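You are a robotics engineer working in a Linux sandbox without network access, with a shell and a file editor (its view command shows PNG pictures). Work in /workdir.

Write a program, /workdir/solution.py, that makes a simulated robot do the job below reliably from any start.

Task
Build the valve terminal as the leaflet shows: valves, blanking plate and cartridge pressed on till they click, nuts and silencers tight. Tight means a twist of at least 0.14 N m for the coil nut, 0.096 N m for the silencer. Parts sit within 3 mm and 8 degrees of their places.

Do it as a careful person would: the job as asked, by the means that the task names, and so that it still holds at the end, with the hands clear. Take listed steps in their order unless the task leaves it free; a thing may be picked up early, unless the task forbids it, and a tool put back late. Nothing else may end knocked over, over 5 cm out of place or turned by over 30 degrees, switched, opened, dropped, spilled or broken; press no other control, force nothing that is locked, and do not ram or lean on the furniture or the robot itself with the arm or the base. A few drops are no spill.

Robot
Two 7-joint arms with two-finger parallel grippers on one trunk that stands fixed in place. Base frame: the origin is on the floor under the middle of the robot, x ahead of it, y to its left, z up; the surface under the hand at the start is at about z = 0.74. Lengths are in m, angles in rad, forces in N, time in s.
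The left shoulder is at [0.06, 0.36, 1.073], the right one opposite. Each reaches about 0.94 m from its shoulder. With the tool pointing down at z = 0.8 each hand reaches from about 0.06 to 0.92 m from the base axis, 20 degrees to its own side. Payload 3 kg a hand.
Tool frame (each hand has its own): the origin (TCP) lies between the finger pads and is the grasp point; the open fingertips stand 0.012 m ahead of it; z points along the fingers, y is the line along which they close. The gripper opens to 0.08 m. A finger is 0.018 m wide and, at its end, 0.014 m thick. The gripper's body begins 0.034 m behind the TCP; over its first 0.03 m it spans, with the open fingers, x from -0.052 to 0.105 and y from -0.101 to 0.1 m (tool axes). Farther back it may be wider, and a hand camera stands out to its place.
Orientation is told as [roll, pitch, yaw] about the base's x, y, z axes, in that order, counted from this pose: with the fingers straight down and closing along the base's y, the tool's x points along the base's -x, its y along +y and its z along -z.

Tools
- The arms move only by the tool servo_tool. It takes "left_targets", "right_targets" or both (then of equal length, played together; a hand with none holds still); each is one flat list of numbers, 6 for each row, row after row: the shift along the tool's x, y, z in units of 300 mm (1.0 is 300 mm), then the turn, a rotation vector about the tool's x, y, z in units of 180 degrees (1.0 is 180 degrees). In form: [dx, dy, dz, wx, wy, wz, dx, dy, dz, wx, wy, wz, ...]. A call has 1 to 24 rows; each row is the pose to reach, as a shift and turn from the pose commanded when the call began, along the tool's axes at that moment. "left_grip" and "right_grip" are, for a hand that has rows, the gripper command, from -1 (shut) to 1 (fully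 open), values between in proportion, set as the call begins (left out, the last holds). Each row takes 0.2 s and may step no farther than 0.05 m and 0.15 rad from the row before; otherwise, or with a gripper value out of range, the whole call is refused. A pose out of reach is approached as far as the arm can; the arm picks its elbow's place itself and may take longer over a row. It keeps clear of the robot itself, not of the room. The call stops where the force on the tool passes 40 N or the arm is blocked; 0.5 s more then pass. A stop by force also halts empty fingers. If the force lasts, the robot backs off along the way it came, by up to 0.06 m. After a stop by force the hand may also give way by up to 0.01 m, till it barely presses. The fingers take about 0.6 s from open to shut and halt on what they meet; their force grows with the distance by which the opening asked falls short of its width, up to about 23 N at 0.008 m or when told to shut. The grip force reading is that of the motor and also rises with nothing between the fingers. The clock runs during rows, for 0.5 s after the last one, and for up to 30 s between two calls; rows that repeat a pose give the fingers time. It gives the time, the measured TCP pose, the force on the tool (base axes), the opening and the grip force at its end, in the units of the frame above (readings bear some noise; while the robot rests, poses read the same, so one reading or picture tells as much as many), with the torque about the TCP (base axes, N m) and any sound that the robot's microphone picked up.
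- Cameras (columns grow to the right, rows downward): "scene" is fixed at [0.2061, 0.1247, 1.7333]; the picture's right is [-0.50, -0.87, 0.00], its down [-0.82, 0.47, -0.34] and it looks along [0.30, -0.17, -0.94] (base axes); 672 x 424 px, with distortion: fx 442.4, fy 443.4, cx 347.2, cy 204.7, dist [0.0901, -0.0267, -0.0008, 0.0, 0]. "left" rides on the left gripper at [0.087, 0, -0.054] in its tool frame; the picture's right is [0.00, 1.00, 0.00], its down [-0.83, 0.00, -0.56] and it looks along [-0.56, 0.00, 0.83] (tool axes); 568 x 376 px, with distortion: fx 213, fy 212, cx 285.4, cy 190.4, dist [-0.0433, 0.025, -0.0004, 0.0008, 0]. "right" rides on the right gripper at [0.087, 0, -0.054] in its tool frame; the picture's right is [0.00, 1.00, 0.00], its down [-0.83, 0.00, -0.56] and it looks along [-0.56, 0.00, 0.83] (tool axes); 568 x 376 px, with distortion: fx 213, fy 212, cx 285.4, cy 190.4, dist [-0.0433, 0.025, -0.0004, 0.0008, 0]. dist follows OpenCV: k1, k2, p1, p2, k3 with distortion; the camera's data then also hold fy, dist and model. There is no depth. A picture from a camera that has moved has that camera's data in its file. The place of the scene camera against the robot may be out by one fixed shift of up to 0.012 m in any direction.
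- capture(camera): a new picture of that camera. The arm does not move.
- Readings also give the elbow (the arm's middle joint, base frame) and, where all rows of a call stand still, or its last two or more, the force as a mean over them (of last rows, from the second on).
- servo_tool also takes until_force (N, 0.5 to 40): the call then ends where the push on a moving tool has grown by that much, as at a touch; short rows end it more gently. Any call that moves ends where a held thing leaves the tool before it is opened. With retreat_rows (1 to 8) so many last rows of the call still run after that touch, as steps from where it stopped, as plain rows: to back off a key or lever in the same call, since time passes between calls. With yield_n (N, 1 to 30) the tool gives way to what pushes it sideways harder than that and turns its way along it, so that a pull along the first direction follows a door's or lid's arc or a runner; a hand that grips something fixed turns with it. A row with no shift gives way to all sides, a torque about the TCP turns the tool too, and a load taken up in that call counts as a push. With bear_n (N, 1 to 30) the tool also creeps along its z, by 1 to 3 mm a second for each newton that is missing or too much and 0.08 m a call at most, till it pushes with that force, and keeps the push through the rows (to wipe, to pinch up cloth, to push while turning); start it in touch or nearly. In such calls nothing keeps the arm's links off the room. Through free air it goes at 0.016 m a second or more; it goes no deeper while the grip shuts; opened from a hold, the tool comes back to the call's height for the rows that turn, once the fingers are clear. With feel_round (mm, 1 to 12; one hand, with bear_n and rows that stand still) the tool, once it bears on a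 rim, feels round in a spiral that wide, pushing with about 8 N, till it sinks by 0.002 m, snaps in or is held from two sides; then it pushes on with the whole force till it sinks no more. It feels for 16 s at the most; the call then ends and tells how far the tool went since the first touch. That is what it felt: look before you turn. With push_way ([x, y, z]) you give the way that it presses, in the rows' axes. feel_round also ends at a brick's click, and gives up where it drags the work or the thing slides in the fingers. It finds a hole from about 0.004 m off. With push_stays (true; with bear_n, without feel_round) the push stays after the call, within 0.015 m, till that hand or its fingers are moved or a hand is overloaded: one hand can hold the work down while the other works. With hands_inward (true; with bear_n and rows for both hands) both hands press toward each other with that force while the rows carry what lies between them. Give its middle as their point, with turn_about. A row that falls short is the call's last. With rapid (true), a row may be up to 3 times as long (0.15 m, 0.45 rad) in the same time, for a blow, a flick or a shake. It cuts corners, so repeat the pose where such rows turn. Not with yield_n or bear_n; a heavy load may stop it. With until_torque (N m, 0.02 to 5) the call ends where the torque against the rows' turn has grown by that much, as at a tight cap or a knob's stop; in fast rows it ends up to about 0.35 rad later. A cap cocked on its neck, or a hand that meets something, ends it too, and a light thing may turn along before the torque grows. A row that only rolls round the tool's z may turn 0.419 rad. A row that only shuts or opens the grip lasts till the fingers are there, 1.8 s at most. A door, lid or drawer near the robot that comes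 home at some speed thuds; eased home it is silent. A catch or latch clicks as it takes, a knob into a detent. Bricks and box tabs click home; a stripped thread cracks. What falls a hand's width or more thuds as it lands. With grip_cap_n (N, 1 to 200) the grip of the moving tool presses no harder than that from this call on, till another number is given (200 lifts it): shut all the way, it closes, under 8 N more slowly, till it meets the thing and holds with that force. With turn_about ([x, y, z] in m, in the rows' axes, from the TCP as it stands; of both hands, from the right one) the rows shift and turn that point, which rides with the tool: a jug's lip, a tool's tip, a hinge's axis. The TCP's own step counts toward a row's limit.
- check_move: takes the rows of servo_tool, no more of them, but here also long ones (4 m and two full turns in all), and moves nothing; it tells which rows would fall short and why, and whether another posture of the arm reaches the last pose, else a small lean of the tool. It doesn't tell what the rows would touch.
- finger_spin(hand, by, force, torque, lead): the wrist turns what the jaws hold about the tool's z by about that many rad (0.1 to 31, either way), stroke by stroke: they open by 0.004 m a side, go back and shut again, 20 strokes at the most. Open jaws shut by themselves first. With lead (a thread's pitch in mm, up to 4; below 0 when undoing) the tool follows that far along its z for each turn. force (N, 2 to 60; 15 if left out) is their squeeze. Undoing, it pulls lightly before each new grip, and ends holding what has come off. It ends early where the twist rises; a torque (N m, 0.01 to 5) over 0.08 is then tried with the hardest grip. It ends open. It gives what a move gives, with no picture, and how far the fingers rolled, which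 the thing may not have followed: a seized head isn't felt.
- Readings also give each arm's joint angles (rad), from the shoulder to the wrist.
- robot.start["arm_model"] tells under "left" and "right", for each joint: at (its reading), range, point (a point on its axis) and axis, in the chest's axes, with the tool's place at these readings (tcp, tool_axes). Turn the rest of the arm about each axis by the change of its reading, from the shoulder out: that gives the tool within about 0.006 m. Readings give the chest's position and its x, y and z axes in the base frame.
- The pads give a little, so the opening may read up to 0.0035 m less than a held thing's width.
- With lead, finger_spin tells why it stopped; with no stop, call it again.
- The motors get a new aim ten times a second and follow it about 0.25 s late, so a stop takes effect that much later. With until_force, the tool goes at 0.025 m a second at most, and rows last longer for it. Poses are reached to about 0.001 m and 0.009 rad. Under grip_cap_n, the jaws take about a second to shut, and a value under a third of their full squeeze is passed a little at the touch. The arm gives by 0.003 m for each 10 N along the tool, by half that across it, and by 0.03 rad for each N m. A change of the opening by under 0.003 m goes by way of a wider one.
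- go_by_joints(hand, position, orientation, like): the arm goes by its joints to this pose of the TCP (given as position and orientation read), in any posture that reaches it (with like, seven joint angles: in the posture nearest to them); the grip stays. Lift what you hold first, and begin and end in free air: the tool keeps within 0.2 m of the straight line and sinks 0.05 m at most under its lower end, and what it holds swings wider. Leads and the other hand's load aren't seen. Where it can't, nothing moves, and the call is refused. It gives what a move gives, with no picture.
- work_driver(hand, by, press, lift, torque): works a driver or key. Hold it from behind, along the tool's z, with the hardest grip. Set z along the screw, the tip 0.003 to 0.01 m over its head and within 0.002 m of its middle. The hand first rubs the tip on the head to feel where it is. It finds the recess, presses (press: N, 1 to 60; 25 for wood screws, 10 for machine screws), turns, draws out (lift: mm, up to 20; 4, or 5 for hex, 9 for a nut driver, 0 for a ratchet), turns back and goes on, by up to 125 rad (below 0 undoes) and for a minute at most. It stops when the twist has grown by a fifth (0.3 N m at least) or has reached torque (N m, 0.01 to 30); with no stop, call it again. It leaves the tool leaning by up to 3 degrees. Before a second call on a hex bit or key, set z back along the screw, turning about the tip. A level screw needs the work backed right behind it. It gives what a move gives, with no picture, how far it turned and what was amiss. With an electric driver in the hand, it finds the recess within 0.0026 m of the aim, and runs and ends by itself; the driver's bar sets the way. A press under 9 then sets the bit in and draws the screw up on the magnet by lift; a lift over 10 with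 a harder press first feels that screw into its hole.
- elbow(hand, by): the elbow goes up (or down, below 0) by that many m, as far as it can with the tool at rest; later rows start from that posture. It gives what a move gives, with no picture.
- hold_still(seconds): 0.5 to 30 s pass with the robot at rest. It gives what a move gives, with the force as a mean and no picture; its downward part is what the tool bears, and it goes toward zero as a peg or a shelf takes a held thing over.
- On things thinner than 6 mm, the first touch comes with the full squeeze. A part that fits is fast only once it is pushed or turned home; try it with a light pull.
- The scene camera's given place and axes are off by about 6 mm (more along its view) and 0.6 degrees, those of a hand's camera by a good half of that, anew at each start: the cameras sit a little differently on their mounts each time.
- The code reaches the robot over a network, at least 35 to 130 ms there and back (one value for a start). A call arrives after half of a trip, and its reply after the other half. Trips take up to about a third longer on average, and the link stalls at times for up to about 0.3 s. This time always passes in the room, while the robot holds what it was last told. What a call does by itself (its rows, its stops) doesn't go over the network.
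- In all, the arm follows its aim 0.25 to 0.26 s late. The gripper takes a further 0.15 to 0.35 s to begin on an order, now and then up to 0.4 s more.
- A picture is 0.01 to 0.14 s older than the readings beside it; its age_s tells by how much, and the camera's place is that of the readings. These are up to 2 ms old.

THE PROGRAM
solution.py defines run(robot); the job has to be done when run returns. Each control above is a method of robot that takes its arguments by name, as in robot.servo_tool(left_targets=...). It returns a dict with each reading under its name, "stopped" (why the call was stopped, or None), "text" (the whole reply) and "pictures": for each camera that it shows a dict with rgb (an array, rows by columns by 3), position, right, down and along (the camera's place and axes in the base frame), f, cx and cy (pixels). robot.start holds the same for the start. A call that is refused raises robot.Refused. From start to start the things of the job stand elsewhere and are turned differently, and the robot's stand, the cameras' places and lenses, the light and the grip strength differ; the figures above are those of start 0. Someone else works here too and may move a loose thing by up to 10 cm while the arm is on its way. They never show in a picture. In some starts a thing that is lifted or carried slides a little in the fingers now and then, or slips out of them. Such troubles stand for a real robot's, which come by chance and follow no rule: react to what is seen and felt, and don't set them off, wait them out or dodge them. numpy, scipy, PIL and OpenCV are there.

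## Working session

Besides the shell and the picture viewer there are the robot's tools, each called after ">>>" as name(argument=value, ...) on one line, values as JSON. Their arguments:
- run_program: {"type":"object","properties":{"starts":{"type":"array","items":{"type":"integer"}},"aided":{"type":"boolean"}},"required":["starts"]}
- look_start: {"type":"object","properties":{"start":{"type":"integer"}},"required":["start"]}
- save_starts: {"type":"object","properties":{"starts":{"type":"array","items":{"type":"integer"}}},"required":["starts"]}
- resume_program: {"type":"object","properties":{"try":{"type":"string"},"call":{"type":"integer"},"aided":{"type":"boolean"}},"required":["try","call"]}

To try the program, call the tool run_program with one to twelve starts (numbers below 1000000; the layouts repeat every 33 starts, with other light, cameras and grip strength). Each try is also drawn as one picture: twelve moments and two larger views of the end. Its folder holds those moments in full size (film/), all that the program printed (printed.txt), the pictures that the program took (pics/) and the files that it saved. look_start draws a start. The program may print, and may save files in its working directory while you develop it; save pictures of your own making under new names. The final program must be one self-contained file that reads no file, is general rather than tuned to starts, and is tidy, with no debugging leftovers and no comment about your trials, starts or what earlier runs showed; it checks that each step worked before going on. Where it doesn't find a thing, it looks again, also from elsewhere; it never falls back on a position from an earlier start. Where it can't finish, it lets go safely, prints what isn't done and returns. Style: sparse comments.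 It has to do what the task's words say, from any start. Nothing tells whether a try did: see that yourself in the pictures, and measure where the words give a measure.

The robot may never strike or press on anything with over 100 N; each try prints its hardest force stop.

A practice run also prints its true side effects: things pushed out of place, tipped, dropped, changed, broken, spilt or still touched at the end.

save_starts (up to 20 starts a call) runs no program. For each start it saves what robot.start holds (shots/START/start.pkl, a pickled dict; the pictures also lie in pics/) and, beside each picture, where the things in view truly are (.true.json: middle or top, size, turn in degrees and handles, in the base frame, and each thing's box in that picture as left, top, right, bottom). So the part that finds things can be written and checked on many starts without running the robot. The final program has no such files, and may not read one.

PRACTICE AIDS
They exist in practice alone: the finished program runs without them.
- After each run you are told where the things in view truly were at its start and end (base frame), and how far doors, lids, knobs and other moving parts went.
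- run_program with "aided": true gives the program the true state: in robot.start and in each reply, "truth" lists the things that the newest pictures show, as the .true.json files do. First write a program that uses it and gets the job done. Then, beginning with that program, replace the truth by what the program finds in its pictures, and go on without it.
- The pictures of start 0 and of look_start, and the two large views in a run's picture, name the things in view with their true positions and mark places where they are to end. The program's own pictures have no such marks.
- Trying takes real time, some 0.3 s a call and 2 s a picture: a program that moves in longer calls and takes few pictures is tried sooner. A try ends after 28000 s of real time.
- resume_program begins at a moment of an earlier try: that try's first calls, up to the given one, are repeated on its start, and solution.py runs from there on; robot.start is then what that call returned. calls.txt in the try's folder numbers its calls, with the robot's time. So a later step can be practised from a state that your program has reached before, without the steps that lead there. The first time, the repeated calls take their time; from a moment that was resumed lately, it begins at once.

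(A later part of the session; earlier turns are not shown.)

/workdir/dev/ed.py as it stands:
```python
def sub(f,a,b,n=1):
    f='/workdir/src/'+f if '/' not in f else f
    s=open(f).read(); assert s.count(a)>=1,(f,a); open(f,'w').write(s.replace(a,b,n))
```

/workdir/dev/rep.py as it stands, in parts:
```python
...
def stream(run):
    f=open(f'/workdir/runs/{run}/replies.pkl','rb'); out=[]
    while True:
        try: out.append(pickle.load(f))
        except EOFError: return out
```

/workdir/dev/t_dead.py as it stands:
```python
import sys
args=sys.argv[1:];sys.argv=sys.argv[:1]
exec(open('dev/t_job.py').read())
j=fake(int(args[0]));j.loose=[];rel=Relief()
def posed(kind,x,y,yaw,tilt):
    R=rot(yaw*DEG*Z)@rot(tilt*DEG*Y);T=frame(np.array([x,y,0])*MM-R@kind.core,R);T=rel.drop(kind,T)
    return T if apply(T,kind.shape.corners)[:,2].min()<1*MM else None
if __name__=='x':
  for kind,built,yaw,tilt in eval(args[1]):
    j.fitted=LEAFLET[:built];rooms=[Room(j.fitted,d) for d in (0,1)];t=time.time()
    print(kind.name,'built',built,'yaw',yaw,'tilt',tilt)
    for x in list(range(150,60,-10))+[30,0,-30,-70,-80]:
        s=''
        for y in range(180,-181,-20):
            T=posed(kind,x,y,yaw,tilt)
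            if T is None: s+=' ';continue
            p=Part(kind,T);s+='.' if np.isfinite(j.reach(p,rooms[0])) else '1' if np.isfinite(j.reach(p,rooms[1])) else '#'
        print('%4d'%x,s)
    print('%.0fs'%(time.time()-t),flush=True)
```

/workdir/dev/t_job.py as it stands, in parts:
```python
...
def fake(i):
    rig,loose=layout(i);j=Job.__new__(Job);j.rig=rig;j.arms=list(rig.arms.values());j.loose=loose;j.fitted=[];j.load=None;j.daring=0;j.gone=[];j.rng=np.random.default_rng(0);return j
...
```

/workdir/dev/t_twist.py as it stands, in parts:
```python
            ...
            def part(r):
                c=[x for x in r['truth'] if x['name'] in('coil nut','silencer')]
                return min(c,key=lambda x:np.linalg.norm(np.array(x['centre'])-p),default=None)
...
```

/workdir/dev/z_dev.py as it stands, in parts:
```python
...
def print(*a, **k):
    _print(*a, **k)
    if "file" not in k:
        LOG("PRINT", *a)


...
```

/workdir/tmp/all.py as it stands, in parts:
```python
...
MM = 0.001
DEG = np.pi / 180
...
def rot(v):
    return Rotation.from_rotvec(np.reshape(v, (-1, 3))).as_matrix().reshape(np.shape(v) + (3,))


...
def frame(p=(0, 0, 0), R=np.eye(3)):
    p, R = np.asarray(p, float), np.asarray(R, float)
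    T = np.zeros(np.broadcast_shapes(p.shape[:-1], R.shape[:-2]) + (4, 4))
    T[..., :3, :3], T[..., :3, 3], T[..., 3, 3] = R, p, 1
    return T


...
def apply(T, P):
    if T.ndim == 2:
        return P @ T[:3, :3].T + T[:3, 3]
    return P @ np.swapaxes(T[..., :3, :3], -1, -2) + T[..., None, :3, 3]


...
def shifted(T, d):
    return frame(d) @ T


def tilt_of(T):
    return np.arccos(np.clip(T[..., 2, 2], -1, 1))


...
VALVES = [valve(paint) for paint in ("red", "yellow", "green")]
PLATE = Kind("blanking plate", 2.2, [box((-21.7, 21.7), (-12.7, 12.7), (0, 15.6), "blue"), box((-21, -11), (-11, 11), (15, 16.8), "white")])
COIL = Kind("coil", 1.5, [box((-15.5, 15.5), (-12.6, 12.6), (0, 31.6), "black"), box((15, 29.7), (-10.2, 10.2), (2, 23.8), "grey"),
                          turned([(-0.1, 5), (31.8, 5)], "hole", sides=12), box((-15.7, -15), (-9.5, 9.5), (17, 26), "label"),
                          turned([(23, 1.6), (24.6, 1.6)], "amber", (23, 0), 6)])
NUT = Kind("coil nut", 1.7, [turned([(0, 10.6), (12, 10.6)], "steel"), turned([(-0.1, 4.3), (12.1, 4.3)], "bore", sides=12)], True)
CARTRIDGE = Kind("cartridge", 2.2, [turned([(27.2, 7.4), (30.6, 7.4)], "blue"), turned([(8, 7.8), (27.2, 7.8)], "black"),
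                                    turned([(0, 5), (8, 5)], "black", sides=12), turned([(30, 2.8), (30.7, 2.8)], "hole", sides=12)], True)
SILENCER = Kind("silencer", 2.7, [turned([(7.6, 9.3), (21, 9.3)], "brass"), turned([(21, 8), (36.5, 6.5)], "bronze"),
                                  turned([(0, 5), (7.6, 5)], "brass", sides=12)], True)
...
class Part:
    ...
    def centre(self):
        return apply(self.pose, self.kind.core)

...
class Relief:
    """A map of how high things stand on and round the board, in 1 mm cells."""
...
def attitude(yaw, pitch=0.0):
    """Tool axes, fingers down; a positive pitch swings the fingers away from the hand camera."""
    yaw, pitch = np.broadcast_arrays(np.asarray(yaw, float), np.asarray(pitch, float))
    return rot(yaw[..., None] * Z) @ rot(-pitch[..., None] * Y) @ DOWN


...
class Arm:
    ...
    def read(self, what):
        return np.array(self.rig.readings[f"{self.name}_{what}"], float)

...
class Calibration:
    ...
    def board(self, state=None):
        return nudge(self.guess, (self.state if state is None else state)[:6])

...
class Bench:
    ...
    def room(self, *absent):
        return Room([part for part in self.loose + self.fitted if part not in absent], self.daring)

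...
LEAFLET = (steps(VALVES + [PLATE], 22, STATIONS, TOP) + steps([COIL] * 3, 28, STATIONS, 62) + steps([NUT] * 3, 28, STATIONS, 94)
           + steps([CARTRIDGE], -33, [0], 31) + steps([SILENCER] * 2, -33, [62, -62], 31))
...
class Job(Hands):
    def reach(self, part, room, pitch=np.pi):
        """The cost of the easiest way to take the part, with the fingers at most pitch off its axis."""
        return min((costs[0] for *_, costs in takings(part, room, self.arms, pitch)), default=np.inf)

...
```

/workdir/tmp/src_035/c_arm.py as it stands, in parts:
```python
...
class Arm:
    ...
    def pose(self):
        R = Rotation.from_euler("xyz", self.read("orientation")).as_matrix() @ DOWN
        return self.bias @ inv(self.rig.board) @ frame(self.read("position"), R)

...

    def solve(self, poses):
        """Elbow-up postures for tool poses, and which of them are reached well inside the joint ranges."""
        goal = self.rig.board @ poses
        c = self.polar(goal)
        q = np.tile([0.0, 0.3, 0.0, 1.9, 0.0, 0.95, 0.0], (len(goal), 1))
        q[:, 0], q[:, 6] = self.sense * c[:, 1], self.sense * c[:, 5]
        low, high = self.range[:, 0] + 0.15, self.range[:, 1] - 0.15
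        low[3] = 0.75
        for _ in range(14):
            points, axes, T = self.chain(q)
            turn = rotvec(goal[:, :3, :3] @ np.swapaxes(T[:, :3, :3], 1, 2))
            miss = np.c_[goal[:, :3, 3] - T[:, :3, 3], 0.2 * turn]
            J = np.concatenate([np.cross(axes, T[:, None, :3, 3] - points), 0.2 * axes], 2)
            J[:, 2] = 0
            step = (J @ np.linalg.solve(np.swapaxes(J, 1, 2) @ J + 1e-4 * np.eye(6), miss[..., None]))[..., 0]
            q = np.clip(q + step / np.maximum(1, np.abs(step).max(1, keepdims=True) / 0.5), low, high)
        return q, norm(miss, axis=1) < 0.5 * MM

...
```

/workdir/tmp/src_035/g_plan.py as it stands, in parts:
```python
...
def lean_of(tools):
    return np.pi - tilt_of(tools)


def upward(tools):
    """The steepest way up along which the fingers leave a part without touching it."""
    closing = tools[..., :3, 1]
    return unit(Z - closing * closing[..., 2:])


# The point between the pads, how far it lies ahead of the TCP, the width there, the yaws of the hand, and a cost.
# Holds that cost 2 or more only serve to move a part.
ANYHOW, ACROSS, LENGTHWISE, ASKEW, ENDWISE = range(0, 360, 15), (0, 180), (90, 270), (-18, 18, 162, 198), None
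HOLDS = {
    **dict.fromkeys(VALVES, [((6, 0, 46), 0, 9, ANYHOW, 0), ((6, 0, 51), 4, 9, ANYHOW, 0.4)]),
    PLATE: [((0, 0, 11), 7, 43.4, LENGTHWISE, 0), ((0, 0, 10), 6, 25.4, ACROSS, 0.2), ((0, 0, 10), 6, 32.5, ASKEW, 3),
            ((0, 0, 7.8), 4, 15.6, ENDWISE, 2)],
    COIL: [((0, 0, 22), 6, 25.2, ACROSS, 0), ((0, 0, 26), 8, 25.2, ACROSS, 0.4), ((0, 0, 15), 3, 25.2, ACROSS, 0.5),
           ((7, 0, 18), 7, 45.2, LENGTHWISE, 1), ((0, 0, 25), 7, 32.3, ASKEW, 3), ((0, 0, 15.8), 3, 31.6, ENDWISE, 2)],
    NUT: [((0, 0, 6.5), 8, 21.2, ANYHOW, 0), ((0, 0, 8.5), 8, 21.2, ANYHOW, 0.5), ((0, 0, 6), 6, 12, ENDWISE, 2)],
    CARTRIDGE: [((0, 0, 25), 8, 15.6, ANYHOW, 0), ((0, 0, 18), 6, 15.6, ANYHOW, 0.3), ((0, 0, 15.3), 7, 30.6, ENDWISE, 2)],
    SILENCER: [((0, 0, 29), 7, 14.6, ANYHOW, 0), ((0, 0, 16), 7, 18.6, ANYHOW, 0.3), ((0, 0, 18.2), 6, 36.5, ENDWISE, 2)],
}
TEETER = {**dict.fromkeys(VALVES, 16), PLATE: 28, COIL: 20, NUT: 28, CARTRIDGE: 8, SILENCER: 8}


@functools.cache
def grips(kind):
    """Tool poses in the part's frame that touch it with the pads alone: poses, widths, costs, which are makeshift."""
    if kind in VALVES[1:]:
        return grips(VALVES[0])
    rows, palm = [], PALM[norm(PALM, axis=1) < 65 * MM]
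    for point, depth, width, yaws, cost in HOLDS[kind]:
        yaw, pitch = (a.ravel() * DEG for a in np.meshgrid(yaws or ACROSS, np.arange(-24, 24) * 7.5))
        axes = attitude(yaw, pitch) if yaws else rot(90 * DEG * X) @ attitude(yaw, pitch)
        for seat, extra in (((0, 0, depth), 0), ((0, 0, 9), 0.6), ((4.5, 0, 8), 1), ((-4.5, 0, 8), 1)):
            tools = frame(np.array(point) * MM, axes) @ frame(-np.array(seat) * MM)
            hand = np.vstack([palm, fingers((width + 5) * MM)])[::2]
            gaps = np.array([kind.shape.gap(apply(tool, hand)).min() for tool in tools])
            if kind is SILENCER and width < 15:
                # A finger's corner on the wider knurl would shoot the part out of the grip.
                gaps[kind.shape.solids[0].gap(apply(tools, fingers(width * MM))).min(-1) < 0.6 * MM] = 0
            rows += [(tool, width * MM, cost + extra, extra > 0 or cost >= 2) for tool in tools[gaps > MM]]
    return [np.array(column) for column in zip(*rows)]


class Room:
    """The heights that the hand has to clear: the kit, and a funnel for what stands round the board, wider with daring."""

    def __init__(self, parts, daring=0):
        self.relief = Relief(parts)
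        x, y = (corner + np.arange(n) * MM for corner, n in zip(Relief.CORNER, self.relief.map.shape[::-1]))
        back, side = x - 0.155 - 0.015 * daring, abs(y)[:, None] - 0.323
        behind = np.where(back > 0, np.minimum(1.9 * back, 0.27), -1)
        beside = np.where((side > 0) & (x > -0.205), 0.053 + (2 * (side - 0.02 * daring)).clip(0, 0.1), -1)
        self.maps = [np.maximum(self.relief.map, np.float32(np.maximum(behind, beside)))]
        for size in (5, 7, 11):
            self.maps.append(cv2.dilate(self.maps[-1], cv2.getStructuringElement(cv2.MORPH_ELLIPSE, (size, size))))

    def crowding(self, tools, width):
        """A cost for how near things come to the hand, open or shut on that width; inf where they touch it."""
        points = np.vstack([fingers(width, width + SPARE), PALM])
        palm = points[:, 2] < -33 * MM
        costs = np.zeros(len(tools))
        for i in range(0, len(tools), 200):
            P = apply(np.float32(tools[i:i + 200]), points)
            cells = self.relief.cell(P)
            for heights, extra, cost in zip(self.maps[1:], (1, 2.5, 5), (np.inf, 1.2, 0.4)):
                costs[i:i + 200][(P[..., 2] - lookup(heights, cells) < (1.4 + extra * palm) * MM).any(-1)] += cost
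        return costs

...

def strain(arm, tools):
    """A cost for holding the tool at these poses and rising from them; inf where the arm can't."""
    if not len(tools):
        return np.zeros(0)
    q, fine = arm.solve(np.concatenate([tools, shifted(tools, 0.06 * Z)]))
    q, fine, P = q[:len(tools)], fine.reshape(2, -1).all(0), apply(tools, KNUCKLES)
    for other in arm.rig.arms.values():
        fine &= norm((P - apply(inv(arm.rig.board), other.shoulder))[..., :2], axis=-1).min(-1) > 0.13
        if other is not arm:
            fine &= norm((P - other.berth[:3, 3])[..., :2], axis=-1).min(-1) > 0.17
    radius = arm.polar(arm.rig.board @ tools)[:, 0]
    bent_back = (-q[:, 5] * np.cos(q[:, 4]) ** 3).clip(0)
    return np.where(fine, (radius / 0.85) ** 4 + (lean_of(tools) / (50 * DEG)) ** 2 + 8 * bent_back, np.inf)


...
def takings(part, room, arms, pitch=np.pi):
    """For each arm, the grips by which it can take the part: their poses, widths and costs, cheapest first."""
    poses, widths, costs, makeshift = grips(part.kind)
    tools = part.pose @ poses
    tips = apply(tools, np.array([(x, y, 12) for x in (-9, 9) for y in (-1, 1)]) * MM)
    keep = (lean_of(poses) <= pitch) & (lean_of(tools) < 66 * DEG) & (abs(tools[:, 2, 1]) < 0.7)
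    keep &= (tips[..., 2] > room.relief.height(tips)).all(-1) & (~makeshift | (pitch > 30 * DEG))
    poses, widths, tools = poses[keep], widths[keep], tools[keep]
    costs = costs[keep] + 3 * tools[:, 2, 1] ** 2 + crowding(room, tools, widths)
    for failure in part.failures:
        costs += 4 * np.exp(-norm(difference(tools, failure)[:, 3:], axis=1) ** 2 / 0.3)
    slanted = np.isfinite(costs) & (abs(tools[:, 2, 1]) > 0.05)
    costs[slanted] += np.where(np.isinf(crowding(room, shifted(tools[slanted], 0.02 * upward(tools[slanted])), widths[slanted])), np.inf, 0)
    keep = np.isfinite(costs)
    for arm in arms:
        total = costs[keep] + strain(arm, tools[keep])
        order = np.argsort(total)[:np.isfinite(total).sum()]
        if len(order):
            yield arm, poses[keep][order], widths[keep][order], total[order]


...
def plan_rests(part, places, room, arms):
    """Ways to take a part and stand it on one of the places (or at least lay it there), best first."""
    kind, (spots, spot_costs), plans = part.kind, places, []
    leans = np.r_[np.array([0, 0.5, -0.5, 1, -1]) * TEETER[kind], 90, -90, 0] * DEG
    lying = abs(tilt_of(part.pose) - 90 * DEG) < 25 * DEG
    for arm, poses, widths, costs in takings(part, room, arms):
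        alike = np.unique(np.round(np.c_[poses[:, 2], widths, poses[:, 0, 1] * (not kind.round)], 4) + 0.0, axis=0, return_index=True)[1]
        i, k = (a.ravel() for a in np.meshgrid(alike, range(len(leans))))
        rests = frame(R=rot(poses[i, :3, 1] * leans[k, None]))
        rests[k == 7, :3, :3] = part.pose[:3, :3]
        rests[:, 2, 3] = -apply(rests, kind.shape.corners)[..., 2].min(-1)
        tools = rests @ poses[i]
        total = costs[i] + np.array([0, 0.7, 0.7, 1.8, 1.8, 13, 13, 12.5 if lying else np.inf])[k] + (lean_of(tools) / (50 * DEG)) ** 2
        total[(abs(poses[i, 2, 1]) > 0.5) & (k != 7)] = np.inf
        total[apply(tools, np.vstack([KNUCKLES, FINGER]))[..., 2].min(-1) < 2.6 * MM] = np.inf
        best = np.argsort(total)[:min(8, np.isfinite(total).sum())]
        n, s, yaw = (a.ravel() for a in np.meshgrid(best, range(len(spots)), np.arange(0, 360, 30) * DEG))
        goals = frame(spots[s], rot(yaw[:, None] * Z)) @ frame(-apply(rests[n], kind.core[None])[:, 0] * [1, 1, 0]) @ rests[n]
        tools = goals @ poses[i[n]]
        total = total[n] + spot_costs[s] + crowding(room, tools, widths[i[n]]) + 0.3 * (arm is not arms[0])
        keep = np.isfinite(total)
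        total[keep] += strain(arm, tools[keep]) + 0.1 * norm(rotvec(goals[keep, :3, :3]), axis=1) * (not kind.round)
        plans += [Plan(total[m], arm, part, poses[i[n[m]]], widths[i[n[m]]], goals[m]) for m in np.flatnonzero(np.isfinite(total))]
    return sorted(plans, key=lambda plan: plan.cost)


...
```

```bash
cd /workdir; python3 - <<'E'
exec(open('dev/ed.py').read())
sub('g_plan.py','''# Holds that cost 2 or more only serve to move a part.
ANYHOW, ACROSS, LENGTHWISE, ASKEW, ENDWISE = range(0, 360, 15), (0, 180), (90, 270), (-18, 18, 162, 198), None
HOLDS = {
    **dict.fromkeys(VALVES, [((6, 0, 46), 0, 9, ANYHOW, 0), ((6, 0, 51), 4, 9, ANYHOW, 0.4)]),
    PLATE: [((0, 0, 11), 7, 43.4, LENGTHWISE, 0), ((0, 0, 10), 6, 25.4, ACROSS, 0.2), ((0, 0, 10), 6, 32.5, ASKEW, 3),
            ((0, 0, 7.8), 4, 15.6, ENDWISE, 2)],
    COIL: [((0, 0, 22), 6, 25.2, ACROSS, 0), ((0, 0, 26), 8, 25.2, ACROSS, 0.4), ((0, 0, 15), 3, 25.2, ACROSS, 0.5),
           ((7, 0, 18), 7, 45.2, LENGTHWISE, 1), ((0, 0, 25), 7, 32.3, ASKEW, 3), ((0, 0, 15.8), 3, 31.6, ENDWISE, 2)],
    NUT: [((0, 0, 6.5), 8, 21.2, ANYHOW, 0), ((0, 0, 8.5), 8, 21.2, ANYHOW, 0.5), ((0, 0, 6), 6, 12, ENDWISE, 2)],
    CARTRIDGE: [((0, 0, 25), 8, 15.6, ANYHOW, 0), ((0, 0, 18), 6, 15.6, ANYHOW, 0.3), ((0, 0, 15.3), 7, 30.6, ENDWISE, 2)],
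    SILENCER: [((0, 0, 29), 7, 14.6, ANYHOW, 0), ((0, 0, 16), 7, 18.6, ANYHOW, 0.3), ((0, 0, 18.2), 6, 36.5, ENDWISE, 2)],
}
''','''# Holds that cost 2 or more only serve to move a part.
ANYHOW, ACROSS, LENGTHWISE, ASKEW = range(0, 360, 15), (0, 180), (90, 270), (-18, 18, 162, 198)
HOLDS = {
    **dict.fromkeys(VALVES, [((6, 0, 46), 0, 9, ANYHOW, 0), ((6, 0, 51), 4, 9, ANYHOW, 0.4)]),
    PLATE: [((0, 0, 11), 7, 43.4, LENGTHWISE, 0), ((0, 0, 10), 6, 25.4, ACROSS, 0.2), ((0, 0, 10), 6, 32.5, ASKEW, 3)],
    COIL: [((0, 0, 22), 6, 25.2, ACROSS, 0), ((0, 0, 26), 8, 25.2, ACROSS, 0.4), ((0, 0, 15), 3, 25.2, ACROSS, 0.5),
           ((7, 0, 18), 7, 45.2, LENGTHWISE, 1), ((0, 0, 25), 7, 32.3, ASKEW, 3)],
    NUT: [((0, 0, 6.5), 8, 21.2, ANYHOW, 0), ((0, 0, 8.5), 8, 21.2, ANYHOW, 0.5)],
    CARTRIDGE: [((0, 0, 25), 8, 15.6, ANYHOW, 0), ((0, 0, 18), 6, 15.6, ANYHOW, 0.3)],
    SILENCER: [((0, 0, 29), 7, 14.6, ANYHOW, 0), ((0, 0, 16), 7, 18.6, ANYHOW, 0.3)],
}
# The same for parts that lie; instead of yaws, the angles by which the jaws are turned toward the part's ends.
END_HOLDS = {
    PLATE: [((0, 0, 7.8), 4, 15.6, [90], 2)],
    COIL: [((0, 0, 15.8), 3, 31.6, [90], 2)],
    NUT: [((0, 0, 6), 6, 12, [90], 2)],
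    CARTRIDGE: [((0, 0, 15.3), 7, 30.6, [90], 2), ((0, 0, 16.5), 7, 23, [-22, 22], 5), ((0, 0, 16.5), 7, 31, [-45, 45], 7)],
    SILENCER: [((0, 0, 18.2), 6, 36.5, [90], 2), ((0, 0, 18), 7, 25, [-22, 22], 5), ((0, 0, 19.5), 7, 33, [-45, 45], 7)],
}
''')
sub('g_plan.py','''    for point, depth, width, yaws, cost in HOLDS[kind]:
        yaw, pitch = (a.ravel() * DEG for a in np.meshgrid(yaws or ACROSS, np.arange(-24, 24) * 7.5))
        axes = attitude(yaw, pitch) if yaws else rot(90 * DEG * X) @ attitude(yaw, pitch)
''','''    for k, (point, depth, width, angles, cost) in enumerate(HOLDS[kind] + END_HOLDS.get(kind, [])):
        yaws, skews = (angles, [0]) if k < len(HOLDS[kind]) else (ACROSS, angles)
        yaw, pitch, skew = (a.ravel() * DEG for a in np.meshgrid(yaws, np.arange(-24, 24) * 7.5, skews))
        axes = rot(skew[:, None] * X) @ attitude(yaw, pitch)
''')
sub('g_plan.py','''    keep = (lean_of(poses) <= pitch) & (lean_of(tools) < 66 * DEG) & (abs(tools[:, 2, 1]) < 0.7)
''','''    keep = (lean_of(poses) <= pitch) & (lean_of(tools) < 66 * DEG) & (abs(tools[:, 2, 1]) < np.where(endwise(poses), 0.35, 0.7))
''')
sub('g_plan.py','''total[(abs(poses[i, 2, 1]) > 0.5) & (k != 7)] = np.inf''','''total[endwise(poses[i]) & (k != 7)] = np.inf''')
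sub('g_plan.py','''def upward(tools):''','''def endwise(grips):
    return abs(grips[..., 2, 1]) > 0.3


def upward(tools):''')
E
grep -n "ENDWISE" src/*.py; sed -i 's/for d in (0,1)\]/for d in (0,1,3)]/; s/else .#.$/else "3" if np.isfinite(j.reach(p,rooms[2])) else "#"/; s/range(180,-181,-20)/range(160,-161,-40)/' dev/t_dead.py
export OMP_NUM_THREADS=1; python3 dev/t_dead.py 3 "[(CARTRIDGE,0,45,90),(CARTRIDGE,0,70,90),(CARTRIDGE,0,90,90),(SILENCER,0,140,90),(SILENCER,0,110,90),(CARTRIDGE,10,45,90)]" > tmp/d1.txt 2>&1 & python3 dev/t_dead.py 3 "[(COIL,0,45,0),(COIL,0,65,0),(PLATE,0,45,0),(PLATE,0,65,0),(COIL,0,45,-90),(COIL,0,65,-90)]" > tmp/d2.txt 2>&1; wait; paste tmp/d1.txt tmp/d2.txt | expand -t 40
```

```text
cartridge built 0 yaw 45 tilt 90        coil built 0 yaw 45 tilt 0
 150 .........                           150 111111111
 140 .11111...                           140 ....111..
 130 .11111...                           130 .........
 120 ..111....                           120 .........
 110 ..11.....                           110 .........
 100 .........                           100 .........
  90 ........                             90 ........ 
  80                                      80   .....  
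  70                                      70          
  30 .       .                            30         .
   0 .                                     0 .        
 -30 .                                   -30 .        
 -70 . ..... .                           -70 .       .
 -80 .........                           -80 .       .
13s                                     8s
cartridge built 0 yaw 70 tilt 90        coil built 0 yaw 65 tilt 0
 150 #########                           150 333333333
 140 1####3311                           140 111111111
 130 ..11111..                           130 .........
 120 ..333....                           120 .........
 110 ..111....                           110 .........
 100 ...1.....                           100 .........
  90 ...#.....                            90 .........
  80 .#######                             80   .....  
  70                                      70          
  30 .       .                            30 .       .
   0 .                                     0 .        
 -30 .                                   -30 .        
 -70 . ##### .                           -70 .       .
 -80 .........                           -80 .       .
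18s                                     8s
cartridge built 0 yaw 90 tilt 90        blanking plate built 0 yaw 45 tilt 0
 150 111111111                           150 333333333
 140 .333333..                           140 111111311
 130 .11111...                           130 .111111..
 120 .1111....                           120 .111111..
 110 .1111....                           110 ..113....
 100 ..11.....                           100 ....1....
  90 .........                            90 ...1.... 
  80 .........                            80          
  70   ....                               70          
  30 .       .                            30         .
   0 .       .                             0 .        
 -30 .                                   -30 .        
 -70 . ....# .                           -70 .       .
 -80 .........                           -80 .       .
15s                                     4s
silencer built 0 yaw 140 tilt 90        blanking plate built 0 yaw 65 tilt 0
 150 111111111                           150 113333331
 140 .1333331.                           140 111111111
 130 .........                           130 ..111....
 120 ...111...                           120 ..111111.
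 110 ..1.1....                           110 ...13....
 100 ...1.....                           100 ...11....
  90 .........                            90 .........
  80   .....                              80   #####  
  70                                      70          
  30 .       .                            30 .       #
   0 .                                     0 .        
 -30 .                                   -30 .        
 -70 .       .                           -70 .       .
 -80 .........                           -80 . ##### .
14s                                     5s
silencer built 0 yaw 110 tilt 90        coil built 0 yaw 45 tilt -90
 150 33##33333                           150 333##3333
 140 ########3                           140 113##3311
 130 ..11111..                           130 113##3111
 120 ..1111...                           120 .11##111.
 110 ..111....                           110 ...#1....
 100 ...11....                           100 .........
  90 ...1.....                            90 ........ 
  80  ##.....#                            80   #####  
  70                                      70          
  30 .       .                            30         .
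   0 .       .                             0 .        
 -30 .                                   -30 .        
 -70 . ##### .                           -70 .       .
 -80 .........                           -80 . ..... .
16s                                     10s
cartridge built 10 yaw 45 tilt 90       coil built 0 yaw 65 tilt -90
 150 .3##3311.                           150 333333333
 140 .13#331..                           140 111111...
 130 .3###33..                           130 .........
 120 .1####1..                           120 ...111...
 110 .3####...                           110 ...11....
 100 .1####...                           100 .........
  90 .3####3.                             90 .........
  80                                      80   .....  
  70                                      70          
  30 .       .                            30 .       .
   0 .                                     0 .        
 -30 .                                   -30 .        
 -70 . ..... .                           -70 .       .
 -80 .........                           -80 . ..... .
18s                                     8s
```

```bash
cd /workdir; python3 - <<'E'
exec(open('dev/ed.py').read())
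sub('g_plan.py','''    CARTRIDGE: [((0, 0, 15.3), 7, 30.6, [90], 2), ((0, 0, 16.5), 7, 23, [-22, 22], 5), ((0, 0, 16.5), 7, 31, [-45, 45], 7)],
    SILENCER: [((0, 0, 18.2), 6, 36.5, [90], 2), ((0, 0, 18), 7, 25, [-22, 22], 5), ((0, 0, 19.5), 7, 33, [-45, 45], 7)],
''','''    CARTRIDGE: [((0, 0, 15.3), 7, 30.6, [90], 2), ((0, 0, 16.5), 7, 23, [-22, 22], 5), ((0, 0, 16), 7, 32.5, [-68, -45, 45, 68], 7)],
    SILENCER: [((0, 0, 18.2), 6, 36.5, [90], 2), ((0, 0, 18), 7, 25, [-22, 22], 5), ((0, 0, 18.5), 7, 36.5, [-68, -45, 45, 68], 7)],
''')
sub('g_plan.py','''        self.relief = Relief(parts)
''','''        self.relief, self.margin = Relief(parts), (1.4 - 0.5 * daring) * MM
''')
sub('g_plan.py','''< (1.4 + extra * palm) * MM)''','''< self.margin + extra * palm * MM)''')
sub('g_plan.py','''the kit, and a funnel for what stands round the board, wider with daring."""''','''the kit, and a funnel for what stands round the board. Daring cuts the margins."""''')
sub('c_arm.py','low[3] = 0.75','low[3] = 0.58')
sub('g_plan.py','''    bent_back = (-q[:, 5] * np.cos(q[:, 4]) ** 3).clip(0)
    return np.where(fine, (radius / 0.85) ** 4 + (lean_of(tools) / (50 * DEG)) ** 2 + 8 * bent_back, np.inf)
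''','''    bent_back, stretched = (-q[:, 5] * np.cos(q[:, 4]) ** 3).clip(0), (0.76 - q[:, 3]).clip(0)
    return np.where(fine, (radius / 0.85) ** 4 + (lean_of(tools) / (50 * DEG)) ** 2 + 8 * bent_back + 40 * stretched, np.inf)
''')
E
grep -n "Room(\|Room.__new__" src/*.py dev/t_job.py | head; cat dev/rep.py; cat > tmp/t19.py <<'E'
import sys
args=sys.argv[1:];sys.argv=sys.argv[:1]
exec(open('dev/t_job.py').read())
rng=np.random.default_rng(1)
for i in eval(args[0]):
    j=fake(i);B=j.rig.board.copy();base=[(p,p.pose.copy()) for p in j.loose]
    hard=[p for p in j.loose if j.reach(p,Room([],0))>3.2]
    for p in hard:
        out=[]
        for n in range(6):
            j.rig.board=shifted(B,rng.normal(0,0.7*MM,3));P=Part(p.kind,shifted(p.pose,rng.normal(0,0.8*MM,3)*[1,1,0]))
            for d in range(4):
                c=j.reach(P,Room([],d))
                if np.isfinite(c): break
            out.append('%s%.1f'%('D%d:'%d if d else '',c))
        print(i,p.kind.name,(p.centre*1000).round(),'tilt %d'%(tilt_of(p.pose)/DEG),' '.join(out),flush=True)
E
export OMP_NUM_THREADS=1; python3 tmp/t19.py "range(0,33,2)" > tmp/d1.txt 2>&1 & python3 tmp/t19.py "range(1,33,2)" > tmp/d2.txt 2>&1; wait; sort -n tmp/d1.txt tmp/d2.txt
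```

```text
src/h_bench.py:23:        return Room([part for part in self.loose + self.fitted if part not in absent], self.daring)
src/j_job.py:48:                then = self.reach(part, Room(self.fitted + todo[:last] + later, self.daring))
import pickle
def stream(run):
    f=open(f'/workdir/runs/{run}/replies.pkl','rb'); out=[]
    while True:
        try: out.append(pickle.load(f))
        except EOFError: return out
0 blanking plate [ 50. 287.   6.] tilt 18 4.0 3.3 3.3 4.0 3.3 4.0
1 coil nut [-80. 297.  -2.] tilt 0 4.2 4.2 4.2 4.2 4.2 4.2
5 coil [108.   7.  16.] tilt 0 4.1 4.1 4.1 4.1 4.1 4.1
6 silencer [-60. 299.   1.] tilt 89 5.6 5.6 D1:3.8 5.6 D1:3.8 D1:3.8
9 coil nut [-57. 295.  -2.] tilt 0 4.2 4.2 4.2 4.2 4.2 4.2
13 coil nut [-48. 291.   2.] tilt 23 4.1 4.1 2.9 4.1 4.1 4.1
14 blanking plate [112. 243.   8.] tilt 0 5.1 5.1 5.1 5.1 5.1 5.1
19 coil [  92. -240.   16.] tilt 0 4.1 3.5 3.5 4.1 3.5 3.5
21 blanking plate [ 98. 265.   8.] tilt 0 5.9 5.9 5.9 5.9 7.1 5.9
21 coil nut [121. -96.   6.] tilt 0 D1:2.6 D1:2.6 D1:3.1 D1:2.6 D1:2.6 D1:3.1
23 blanking plate [112. -29.   8.] tilt 0 5.8 D1:3.2 5.8 D1:2.3 D1:3.2 D1:3.2
```

```bash
cd /workdir; python3 - <<'E'
exec(open('dev/ed.py').read())
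sub('c_arm.py','low[3] = 0.58','low[3] = bend')
sub('c_arm.py','''    def solve(self, poses):
        """Elbow-up postures for tool poses, and which of them are reached well inside the joint ranges."""''','''    def solve(self, poses, bend=0.75):
        """Elbow-up postures for tool poses, and which of them are reached well inside the joint ranges, the elbow bent that much."""''')
sub('g_plan.py','''    bent_back, stretched = (-q[:, 5] * np.cos(q[:, 4]) ** 3).clip(0), (0.76 - q[:, 3]).clip(0)
    return np.where(fine, (radius / 0.85) ** 4 + (lean_of(tools) / (50 * DEG)) ** 2 + 8 * bent_back + 40 * stretched, np.inf)
''','''    bent_back = (-q[:, 5] * np.cos(q[:, 4]) ** 3).clip(0)
    return np.where(fine, (radius / 0.85) ** 4 + (lean_of(tools) / (50 * DEG)) ** 2 + 8 * bent_back, np.inf)
''')
sub('g_plan.py','def strain(arm, tools):','def strain(arm, tools, daring=0):')
sub('g_plan.py','shifted(tools, 0.06 * Z)]))','shifted(tools, 0.06 * Z)]), max(0.75 - 0.1 * daring, 0.57))')
sub('g_plan.py','self.relief, self.margin = Relief(parts), (1.4 - 0.5 * daring) * MM','self.relief, self.daring = Relief(parts), daring')
sub('g_plan.py','''< self.margin + extra * palm * MM)''','''< (margin + extra * palm) * MM)''')
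sub('g_plan.py','''        palm = points[:, 2] < -33 * MM
''','''        palm, margin = points[:, 2] < -33 * MM, 1.4 - 0.5 * self.daring
''')
sub('g_plan.py','''        total = costs[keep] + strain(arm, tools[keep])
        order''','''        total = costs[keep] + strain(arm, tools[keep], room.daring)
        order''')
E
cat > tmp/t_cases.py <<'E'
import sys
args=sys.argv[1:];sys.argv=sys.argv[:1]
exec(open('dev/t_job.py').read());exec(open('dev/rep.py').read())
def show(j,P,others):
    for d in range(4):
        o=[]
        for arm,poses,widths,costs in takings(P,Room(others,d),j.arms):
            T=P.pose@poses[:1];o.append('%s n%d c%.1f w%.0f lean%d q3 %.2f'%(arm.name,len(costs),costs[0],widths[0]*1000,lean_of(T)[0]/DEG,arm.solve(T,0.5)[0][0,3]))
        print('  D',d,o)
j=fake(19);P=[p for p in j.loose if p.kind is NUT and p.centre[0]>0.1 and p.centre[1]>0.1][0];print(P.centre);show(j,P,[p for p in j.loose if p is not P])
B=j.rig.board;j.rig.board=shifted(B,[0.002,0,0]);show(j,P,[p for p in j.loose if p is not P])
for run,lay,name,kind in (('035_start2030',17,'silencer',SILENCER),('032_start2035',22,'supply cartridge',CARTRIDGE)):
    S=stream(run);j=fake(lay);last=None
    for x in S[1:]:
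        if isinstance(x[2],dict):
            for t in x[2].get('truth') or []:
                c=np.array(t['centre'])-j.rig.board[:3,3]
                if t['name']==name and t['tilt']>60 and c[0]>0.06: last=t
    c=np.array(last['centre'])-j.rig.board[:3,3];print(last,c)
    for yaw in range(0,180,15):
        R=rot(yaw*DEG*Z)@rot(90*DEG*Y);T=frame(c-R@kind.shape.middle,R);P=Part(kind,T)
        if apply(T,kind.shape.corners)[:,0].min()<0.0575: continue
        print(yaw,[[round(j.reach(P,Room(b,d)),1) for d in range(4)] for b in ([],LEAFLET[:10])])
E
python3 tmp/t_cases.py 2>&1 | sed 's/np.float64//g'
```

```text
[0.112 0.129 0.006]
  D 0 ['right n2 c4.1 w21 lean29 q3 0.78']
  D 1 ['left n1 c4.8 w21 lean37 q3 0.71', 'right n2 c4.1 w21 lean29 q3 0.78']
  D 2 ['left n2 c4.3 w21 lean37 q3 0.69', 'right n4 c3.5 w21 lean29 q3 0.77']
  D 3 ['left n2 c4.3 w21 lean37 q3 0.69', 'right n4 c3.5 w21 lean29 q3 0.77']
  D 0 ['right n1 c4.7 w21 lean37 q3 0.83']
  D 1 ['left n1 c4.8 w21 lean37 q3 0.67', 'right n2 c4.1 w21 lean29 q3 0.74']
  D 2 ['left n2 c4.3 w21 lean37 q3 0.66', 'right n4 c3.5 w21 lean29 q3 0.73']
  D 3 ['left n2 c4.3 w21 lean37 q3 0.66', 'right n4 c3.5 w21 lean29 q3 0.73']
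{'name': 'silencer', 'centre': [0.668, -0.027, 0.758], 'size': [0.019, 0.019, 0.037], 'yaw': -138.0, 'tilt': 90, 'foot_top_z': [0.748, 0.767]} [0.077 0.063 0.01 ]
0 [[(1.1), (1.1), (1.1), (1.1)], [inf, inf, inf, inf]]
15 [[(1.5), (1.5), (1.5), (1.5)], [inf, inf, inf, inf]]
30 [[(1.5), (1.5), (1.5), (1.5)], [inf, inf, inf, inf]]
45 [[(3.1), (3.1), (3.1), (3.1)], [inf, inf, inf, inf]]
60 [[(8.9), (8.9), (8.9), (8.9)], [inf, inf, inf, inf]]
75 [[(5.1), (5.1), (5.1), (5.1)], [inf, inf, inf, inf]]
90 [[(2.8), (2.8), (2.8), (2.8)], [inf, inf, inf, inf]]
105 [[(5.1), (5.1), (5.1), (5.1)], [inf, inf, inf, inf]]
120 [[(8.9), (8.9), (8.9), (8.9)], [inf, inf, inf, inf]]
135 [[(7.8), (7.8), (7.8), (7.8)], [inf, inf, inf, inf]]
150 [[(3.4), (3.4), (3.4), (3.4)], [inf, inf, inf, inf]]
165 [[(2.2), (2.2), (2.2), (2.0)], [inf, inf, inf, inf]]
Traceback (most recent call last):
  File "/workdir/tmp/t_cases.py", line 13, in <module>
    S=stream(run);j=fake(lay);last=None
                    ~~~~^^^^^
  File "<string>", line 5, in fake
  File "<string>", line 7, in layout
TypeError: 'numpy.ndarray' object is not callable
```

```bash
cd /workdir; sed -n 40,100p dev/t_stand.py; cat src/f_find.py | sed -n 1,200p
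```

```text
        for n in range(7):
            try:
                part = closest(kind, spot)
                spot = part.centre
                job.forget(part)
                job.search(kind, spot)
                part = closest(kind, spot)
                trace.append("%s/%.0f" % (truth(kind, spot), tilt_of(part.pose) / DEG))
                LOG("STATE", kind.name, part.centre * 1000, part.pose[:3, 2], TRUTH(job.rig.board @ part.pose, kind))
                if tilt_of(part.pose) < DEG:
                    break
                plan = job.rest_plan(part, step)
                if not plan:
                    trace.append("noplan")
                    break
                LOG("plan", plan.part.kind.name, plan.then, plan.arm.name, plan.cost, "pitch", lean_of(plan.grip) / DEG, "grip", plan.grip[:3, 3] * 1000, plan.width * 1000,
                    "goal tilt", tilt_of(plan.goal) / DEG, plan.goal[:3, 3] * 1000)
                if job.take(plan):
                    job.put_down(plan)
                    spot = job.loose[-1].centre
                else:
                    trace.append("doubt")
            except Mishap as m:
                LOG("MISHAP", m)
                trace.append(str(m)[-22:])
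                try:
                    job.recover(kind)
                except Mishap as m:
                    trace.append("again")
            except ValueError:
                trace.append("lost")
                break
        print(kind.name, " ".join(trace))


def plan_lay(part, places, room, arms):
    """Ways to take a part and stand it on one of the places (or at least lay it there), best first."""
    kind, (spots, spot_costs), plans = part.kind, places, []
    leans = np.r_[np.array([0, 0.5, -0.5, 1, -1]) * 38, 90, -90, 0] * DEG
    lying = abs(tilt_of(part.pose) - 90 * DEG) < 25 * DEG
    for arm, poses, widths, costs in takings(part, room, arms):
        alike = np.unique(np.round(np.c_[poses[:, 2], widths, poses[:, 0, 1] * (not kind.round)], 4) + 0.0, axis=0, return_index=True)[1]
        i, k = (a.ravel() for a in np.meshgrid(alike, range(len(leans))))
        rests = frame(R=rot(poses[i, :3, 1] * leans[k, None]))
        rests[k == 7, :3, :3] = part.pose[:3, :3]
        rests[:, 2, 3] = -apply(rests, kind.shape.corners)[..., 2].min(-1)
        tools = rests @ poses[i]
        total = costs[i] + np.array([np.inf, np.inf, np.inf, 0, 0, np.inf, np.inf, 7.5 if lying else np.inf])[k] + (lean_of(tools) / (50 * DEG)) ** 2
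        total[(abs(poses[i, 2, 1]) > 0.5) & (k != 7)] = np.inf
        total[apply(tools, np.vstack([KNUCKLES, FINGER]))[..., 2].min(-1) < 2.6 * MM] = np.inf
        best = np.argsort(total)[:min(8, np.isfinite(total).sum())]
        n, s, yaw = (a.ravel() for a in np.meshgrid(best, range(len(spots)), np.arange(0, 360, 30) * DEG))
        goals = frame(spots[s], rot(yaw[:, None] * Z)) @ frame(-apply(rests[n], kind.core[None])[:, 0] * [1, 1, 0]) @ rests[n]
        tools = goals @ poses[i[n]]
        total = total[n] + spot_costs[s] + crowding(room, tools, widths[i[n]]) + 0.3 * (arm is not arms[0])
        keep = np.isfinite(total)
        total[keep] += strain(arm, tools[keep]) + 0.1 * norm(rotvec(goals[keep, :3, :3]), axis=1) * (not kind.round)
        plans += [Plan(total[m], arm, part, poses[i[n[m]]], widths[i[n[m]]], goals[m]) for m in np.flatnonzero(np.isfinite(total))]
    return sorted(plans, key=lambda plan: plan.cost)




# ---------------------------------------------------------------- finding the parts

def evidence(tone, paint, up):
    """Log odds that pixels show a paint rather than their background; up is how far the surface faces up."""
    up = np.clip(up, 0, 1)
    mean, width = (paint[..., k + 1] + (paint[..., k] - paint[..., k + 1]) * up for k in (0, 4))
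    z = ((tone[..., 0] - mean) / width) ** 2
    z += ((tone[..., 1] - paint[..., 2]) / paint[..., 6]) ** 2 + ((tone[..., 2] - paint[..., 3]) / paint[..., 7]) ** 2
    density = 1 / (14 * width * paint[..., 6] * paint[..., 7] * np.square(np.square(1 + z / 6)))
    return np.log(0.1 + np.minimum(density / tone[..., 3], 20))


class Sight:
    """A view's pixels as brightness, two hues, how common that colour is there, and depth of what is known."""

    def __init__(self, view, known=()):
        self.view = view
        rays = view.rays(np.stack(np.meshgrid(*map(np.arange, view.size)), -1))
        ground = view.eye[:2] - rays[..., :2] * view.eye[2] / np.minimum(rays[..., 2:], -1e-6)
        outside = off_board(ground)
        region = np.uint8(np.select([outside.max(-1) < 0, outside.max(-1) < 30 * MM], [0, 1], 3 + outside.argmax(-1)))
        view.cover(region, MANIFOLD.corners, 2)
        depth = np.full(region.shape, 9.0)
        depth[region == 2] = np.min([s.entry(view.eye, rays[region == 2])[0] for s in MANIFOLD.solids], 0).clip(0, 9)
        self.free = view.clear.copy()
        for solid in FIXTURES:
            view.cover(self.free, solid.corners, 0, MM)
        for part in known:
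            self.explain(part)
        board = view.rgb[(region == 0) & (self.free > 0)]
        colour = (view.rgb + np.float32(2)) / np.float32(np.median(board, 0) + 2 if len(board) > 500 else 80)
        light = colour.mean(-1)
        tone = np.dstack([np.log(light), *(-np.diff(colour) / (light[..., None] + 0.15)).transpose(2, 0, 1)])
        sizes, counts = (0.15, 0.04, 0.04), (36, 64, 64)
        bins = np.ravel_multi_index(((tone + (3.5, 1.2, 1.2)) / sizes).astype(int).transpose(2, 0, 1), counts, "clip")
        usual = np.ones_like(light)
        for k in np.unique(region):
            sample = (region == k) & (self.free > 0)
            if k < 3 and sample.any():
                sample[sample] = norm(tone[sample, 1:] - np.median(tone[sample, 1:], 0), axis=1) < 0.08
            histogram = np.bincount(bins[sample], minlength=np.prod(counts))
            histogram = gaussian_filter(histogram.reshape(counts) / (histogram.sum() + 1.0), 0.8) / np.prod(sizes)
            usual[region == k] = histogram.ravel()[bins[region == k]] + 0.05
        self.tone = np.dstack([tone, usual, depth]).astype(np.float32)

    def explain(self, part):
        for corners in part.bodies:
            self.view.cover(self.free, corners, 0, 1.5 * MM)

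    def likeness(self, kind, poses, fine=False):
        """For each pose, the evidence summed over the area that shows, and that area."""
        P, normals, areas, solids = kind.fine if fine else kind.coarse
        eyes = apply(inv(poses), self.view.eye[None])
        facing = np.sum(unit(np.float32(eyes - P)) * normals, -1)
        if fine:
            facing *= [~kind.shape.hides(eye[0], P + normals * 0.5 * MM) for eye in eyes]
        i, k = np.nonzero(facing > 0.1)
        q = apply(np.float32(self.view.matrix @ poses), P)[i, k]
        uv = q[:, :2] / np.maximum(q[:, 2:], 1e-3)
        tone = lookup(self.tone, uv)
        weight = (areas * kind.emphasis[solids])[k] * facing[i, k] * lookup(self.free, uv) * (q[:, 2] < tone[:, 4] + 3 * MM)
        odds = evidence(tone, kind.paints[solids[k]], np.float32(poses[:, 2, :3] @ normals.T)[i, k])
        return np.array([np.bincount(i, w, len(poses)) for w in (weight * odds, weight)])

    def heat(self, kind, P):
        """How much the picture round each point looks like the part's body."""
        tone = self.tone[::2, ::2]
        odds = np.maximum(evidence(tone, kind.paints[0], 0), evidence(tone, kind.paints[0], 1)).clip(-0.7)
        blur = 0.3 * kind.girth * self.view.K[0, 0] / self.view.eye[2]
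        odds = cv2.GaussianBlur(odds * self.free[::2, ::2], (0, 0), blur)
        uv = self.view.project(P)
        return lookup(odds, uv / 2) * self.view.sees(P) * ((P - self.view.eye) @ self.view.pose[:3, 2] < lookup(self.tone[..., 4], uv))


def likeness(sights, kind, poses, fine=False):
    return sum((sight.likeness(kind, poses, fine) for sight in sights), np.zeros((2, len(poses))))


def support(views, kind, pose):
    """The share of the part's outline that the pictures show at this pose."""
    return align(views, kind.outline, pose, spread(1e-5, 1e-4), (1.5,), kind.core)[2]


def quality(sights, kind, pose):
    """About 1 for a part that is plainly there, 0 or less where none is or little of it shows."""
    sights = nearest(sights, apply(pose, kind.core))
    total, area = likeness(sights, kind, pose[None], True)[:, 0]
    edges = support([s.view for s in sights], kind, pose)
    return total / (area + 0.05 * kind.fine[2].sum()) / kind.clarity * np.clip((edges - 0.1) / 0.3, 0, 1)


def climb(sights, kind, poses, vary, rounds):
    """Improves the most promising of the poses by trial; vary(poses, scale) gives poses near them."""
    scores = likeness(sights, kind, poses)[0]
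    for keep, scale in rounds:
        chosen = []
        while len(chosen) < keep and scores.max() > -np.inf:
            chosen.append(poses[scores.argmax()])
            scores[kind.apart(poses, chosen[-1]) < 10 * MM * scale] = -np.inf
        poses = np.concatenate([chosen, vary(np.repeat(chosen, 30, 0), scale)])
        scores = likeness(sights, kind, poses)[0]
    return scores.max(), poses[scores.argmax()]


def settle(views, kind, pose, relief):
    """Refines a resting part's pose on its edges. One that is nearly upright stands flat; a round one on even ground lies level."""
    if tilt_of(pose) > 4 * DEG:
        pose = align(views, kind.outline, pose, spread(2 * MM, 0.1), (3, 2, 2, 1.5, 1.5), kind.core)[0]
    if tilt_of(pose) < 7 * DEG:
        pose = nudge(pose, np.r_[0, 0, 0, swing(pose[:3, 2], Z)], kind.core)
        pose[2, 3] = min(np.unique(relief.height(apply(pose, kind.marks))), key=lambda z: abs(z - pose[2, 3]))
    elif kind.round and abs(pose[2, 2]) < 0.5 and np.ptp(relief.height(apply(pose, kind.marks))) < MM:
        pose = relief.drop(kind, nudge(pose, np.r_[0, 0, 0, swing(pose[:3, 2], pose[:3, 2] * [1, 1, 0])], kind.core))
    else:
        return pose
    return align(views, kind.outline, pose, spread([2 * MM, 2 * MM, 1e-5], [1e-4, 1e-4, 0.1]), (3, 2, 1.5), kind.core)[0]


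def nearest(sights, spot, count=6):
    return sorted((s for s in sights if s.view.sees(spot)), key=lambda s: norm(s.view.eye - spot))[:count]


def examine(sights, kind, spot, relief, rng, again=2):
    """The resting pose near spot that best explains the pictures, and its quality."""
    every, sights = sights, nearest(sights, spot)

    def seeds(up, lean):
        n = 60 if kind.round and up[2] else 200 if up[2] > 0 else 120
        R = rot(rng.uniform(-np.pi, np.pi, (n, 1)) * Z) @ rot(swing(up + 1e-6, Z))
        poses = frame(spot + rng.normal(0, 0.4 * kind.girth, (n, 3)) - R @ kind.core, R)
        turn = (relief.slope(kind, poses) * rng.uniform(0.5, 1.5, (n, 1)) + rng.normal(0, 0.1, (n, 3))) * lean
        return relief.drop(kind, nudge(poses, np.c_[0 * turn, turn], kind.core))

    def vary(poses, scale, lean=1):
        d = rng.normal(0, scale, (len(poses), 6)) * [3 * MM, 3 * MM, 0, 0.2 * lean, 0.2 * lean, 0.2]
        d[::2, 3:5] = 0
        return relief.drop(kind, nudge(poses, d, kind.core))

    rounds = (4, 1), (3, 0.8), (2, 0.5)
    sides = [X] if kind.round else [X, -X, Y, -Y]
    rivals = [climb(sights, kind, seeds(Z, 0), lambda poses, scale: vary(poses, scale, 0), rounds),
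              climb(sights, kind, seeds(Z, 1), vary, rounds)]
    rivals += [climb(sights, kind, seeds(up, 1), vary, rounds) for up in sides + [-Z] * (kind is not NUT)]
    best, leader = max(rivals, key=lambda rival: rival[0])
    if again and best > 0 and norm((apply(leader, kind.core) - spot)[:2]) > 0.5 * kind.girth:
        return examine(every, kind, apply(leader, kind.core), relief, rng, again - 1)
    poses = [climb(sights, kind, pose[None], vary, ((1, 0.5), (2, 0.4), (1, 0.25)))[1] if k else pose
             for k, (score, pose) in enumerate(rivals) if score >= best - 0.3 * abs(best)]
    poses = np.array([settle([s.view for s in sights], kind, pose, relief) for pose in poses])
    favour = 1 + 0.04 * (tilt_of(poses) < DEG) + 0.05 * (tilt_of(poses) < 45 * DEG)
    favour *= [0.5 + support([s.view for s in sights], kind, pose) for pose in poses]
    pose = poses[np.argmax(likeness(sights, kind, poses, True)[0] * favour)]
    return quality(sights, kind, pose), pose


def find_parts(sights, wanted, known, rng):
    """Looks for wanted[kind] more parts of each kind."""
    xs, ys = np.arange(BOARD_X[0] - 70, BOARD_X[1] + 50, 3) * MM, np.arange(BOARD_Y[0] - 80, BOARD_Y[1] + 81, 3) * MM
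    grid = np.stack(np.broadcast_arrays(xs[:, None], ys, 0), -1)
    relief, found = Relief(known), []

    def accept(part):
        found.append(part)
        relief.heap(apply(part.pose, part.kind.points))
        for sight in sights:
            sight.explain(part)

    for kind, count in wanted.items():
        P = np.array([grid + (relief.height(grid) + z)[..., None] * Z for z in (kind.core[2] + 0.3 * kind.girth, kind.girth)])
        untried, doubtful = 1 / (1 + (off_board(P).max(-1) / 0.05).clip(0) ** 4), []
        while count > 0 and len(doubtful) < count + 4:
            heat = (sum(s.heat(kind, P) for s in sights) / np.sqrt(sum(s.view.sees(P) * 1.0 for s in sights) + 1)).clip(0)
            heat = untried * (heat - np.maximum(grey_opening(heat, (1, 21, 1)), grey_opening(heat, (1, 1, 21))))
            if heat.max() <= 0:
                break
            spot = P[np.unravel_index(heat.argmax(), heat.shape)]
            q, pose = examine(sights, kind, spot, relief, rng)
            untried[np.minimum(*(norm((P - p)[..., :2], axis=-1) for p in (spot, apply(pose, kind.core)))) < 15 * MM] = 0
            if q > 0.7:
                accept(Part(kind, pose))
                count -= 1
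            else:
                doubtful.append((q, pose))
        for _, pose in sorted(doubtful, key=lambda d: -d[0]):
            if count > 0 and quality(sights, kind, pose) > 0.4:
                accept(Part(kind, pose))
                count -= 1
    return found
```

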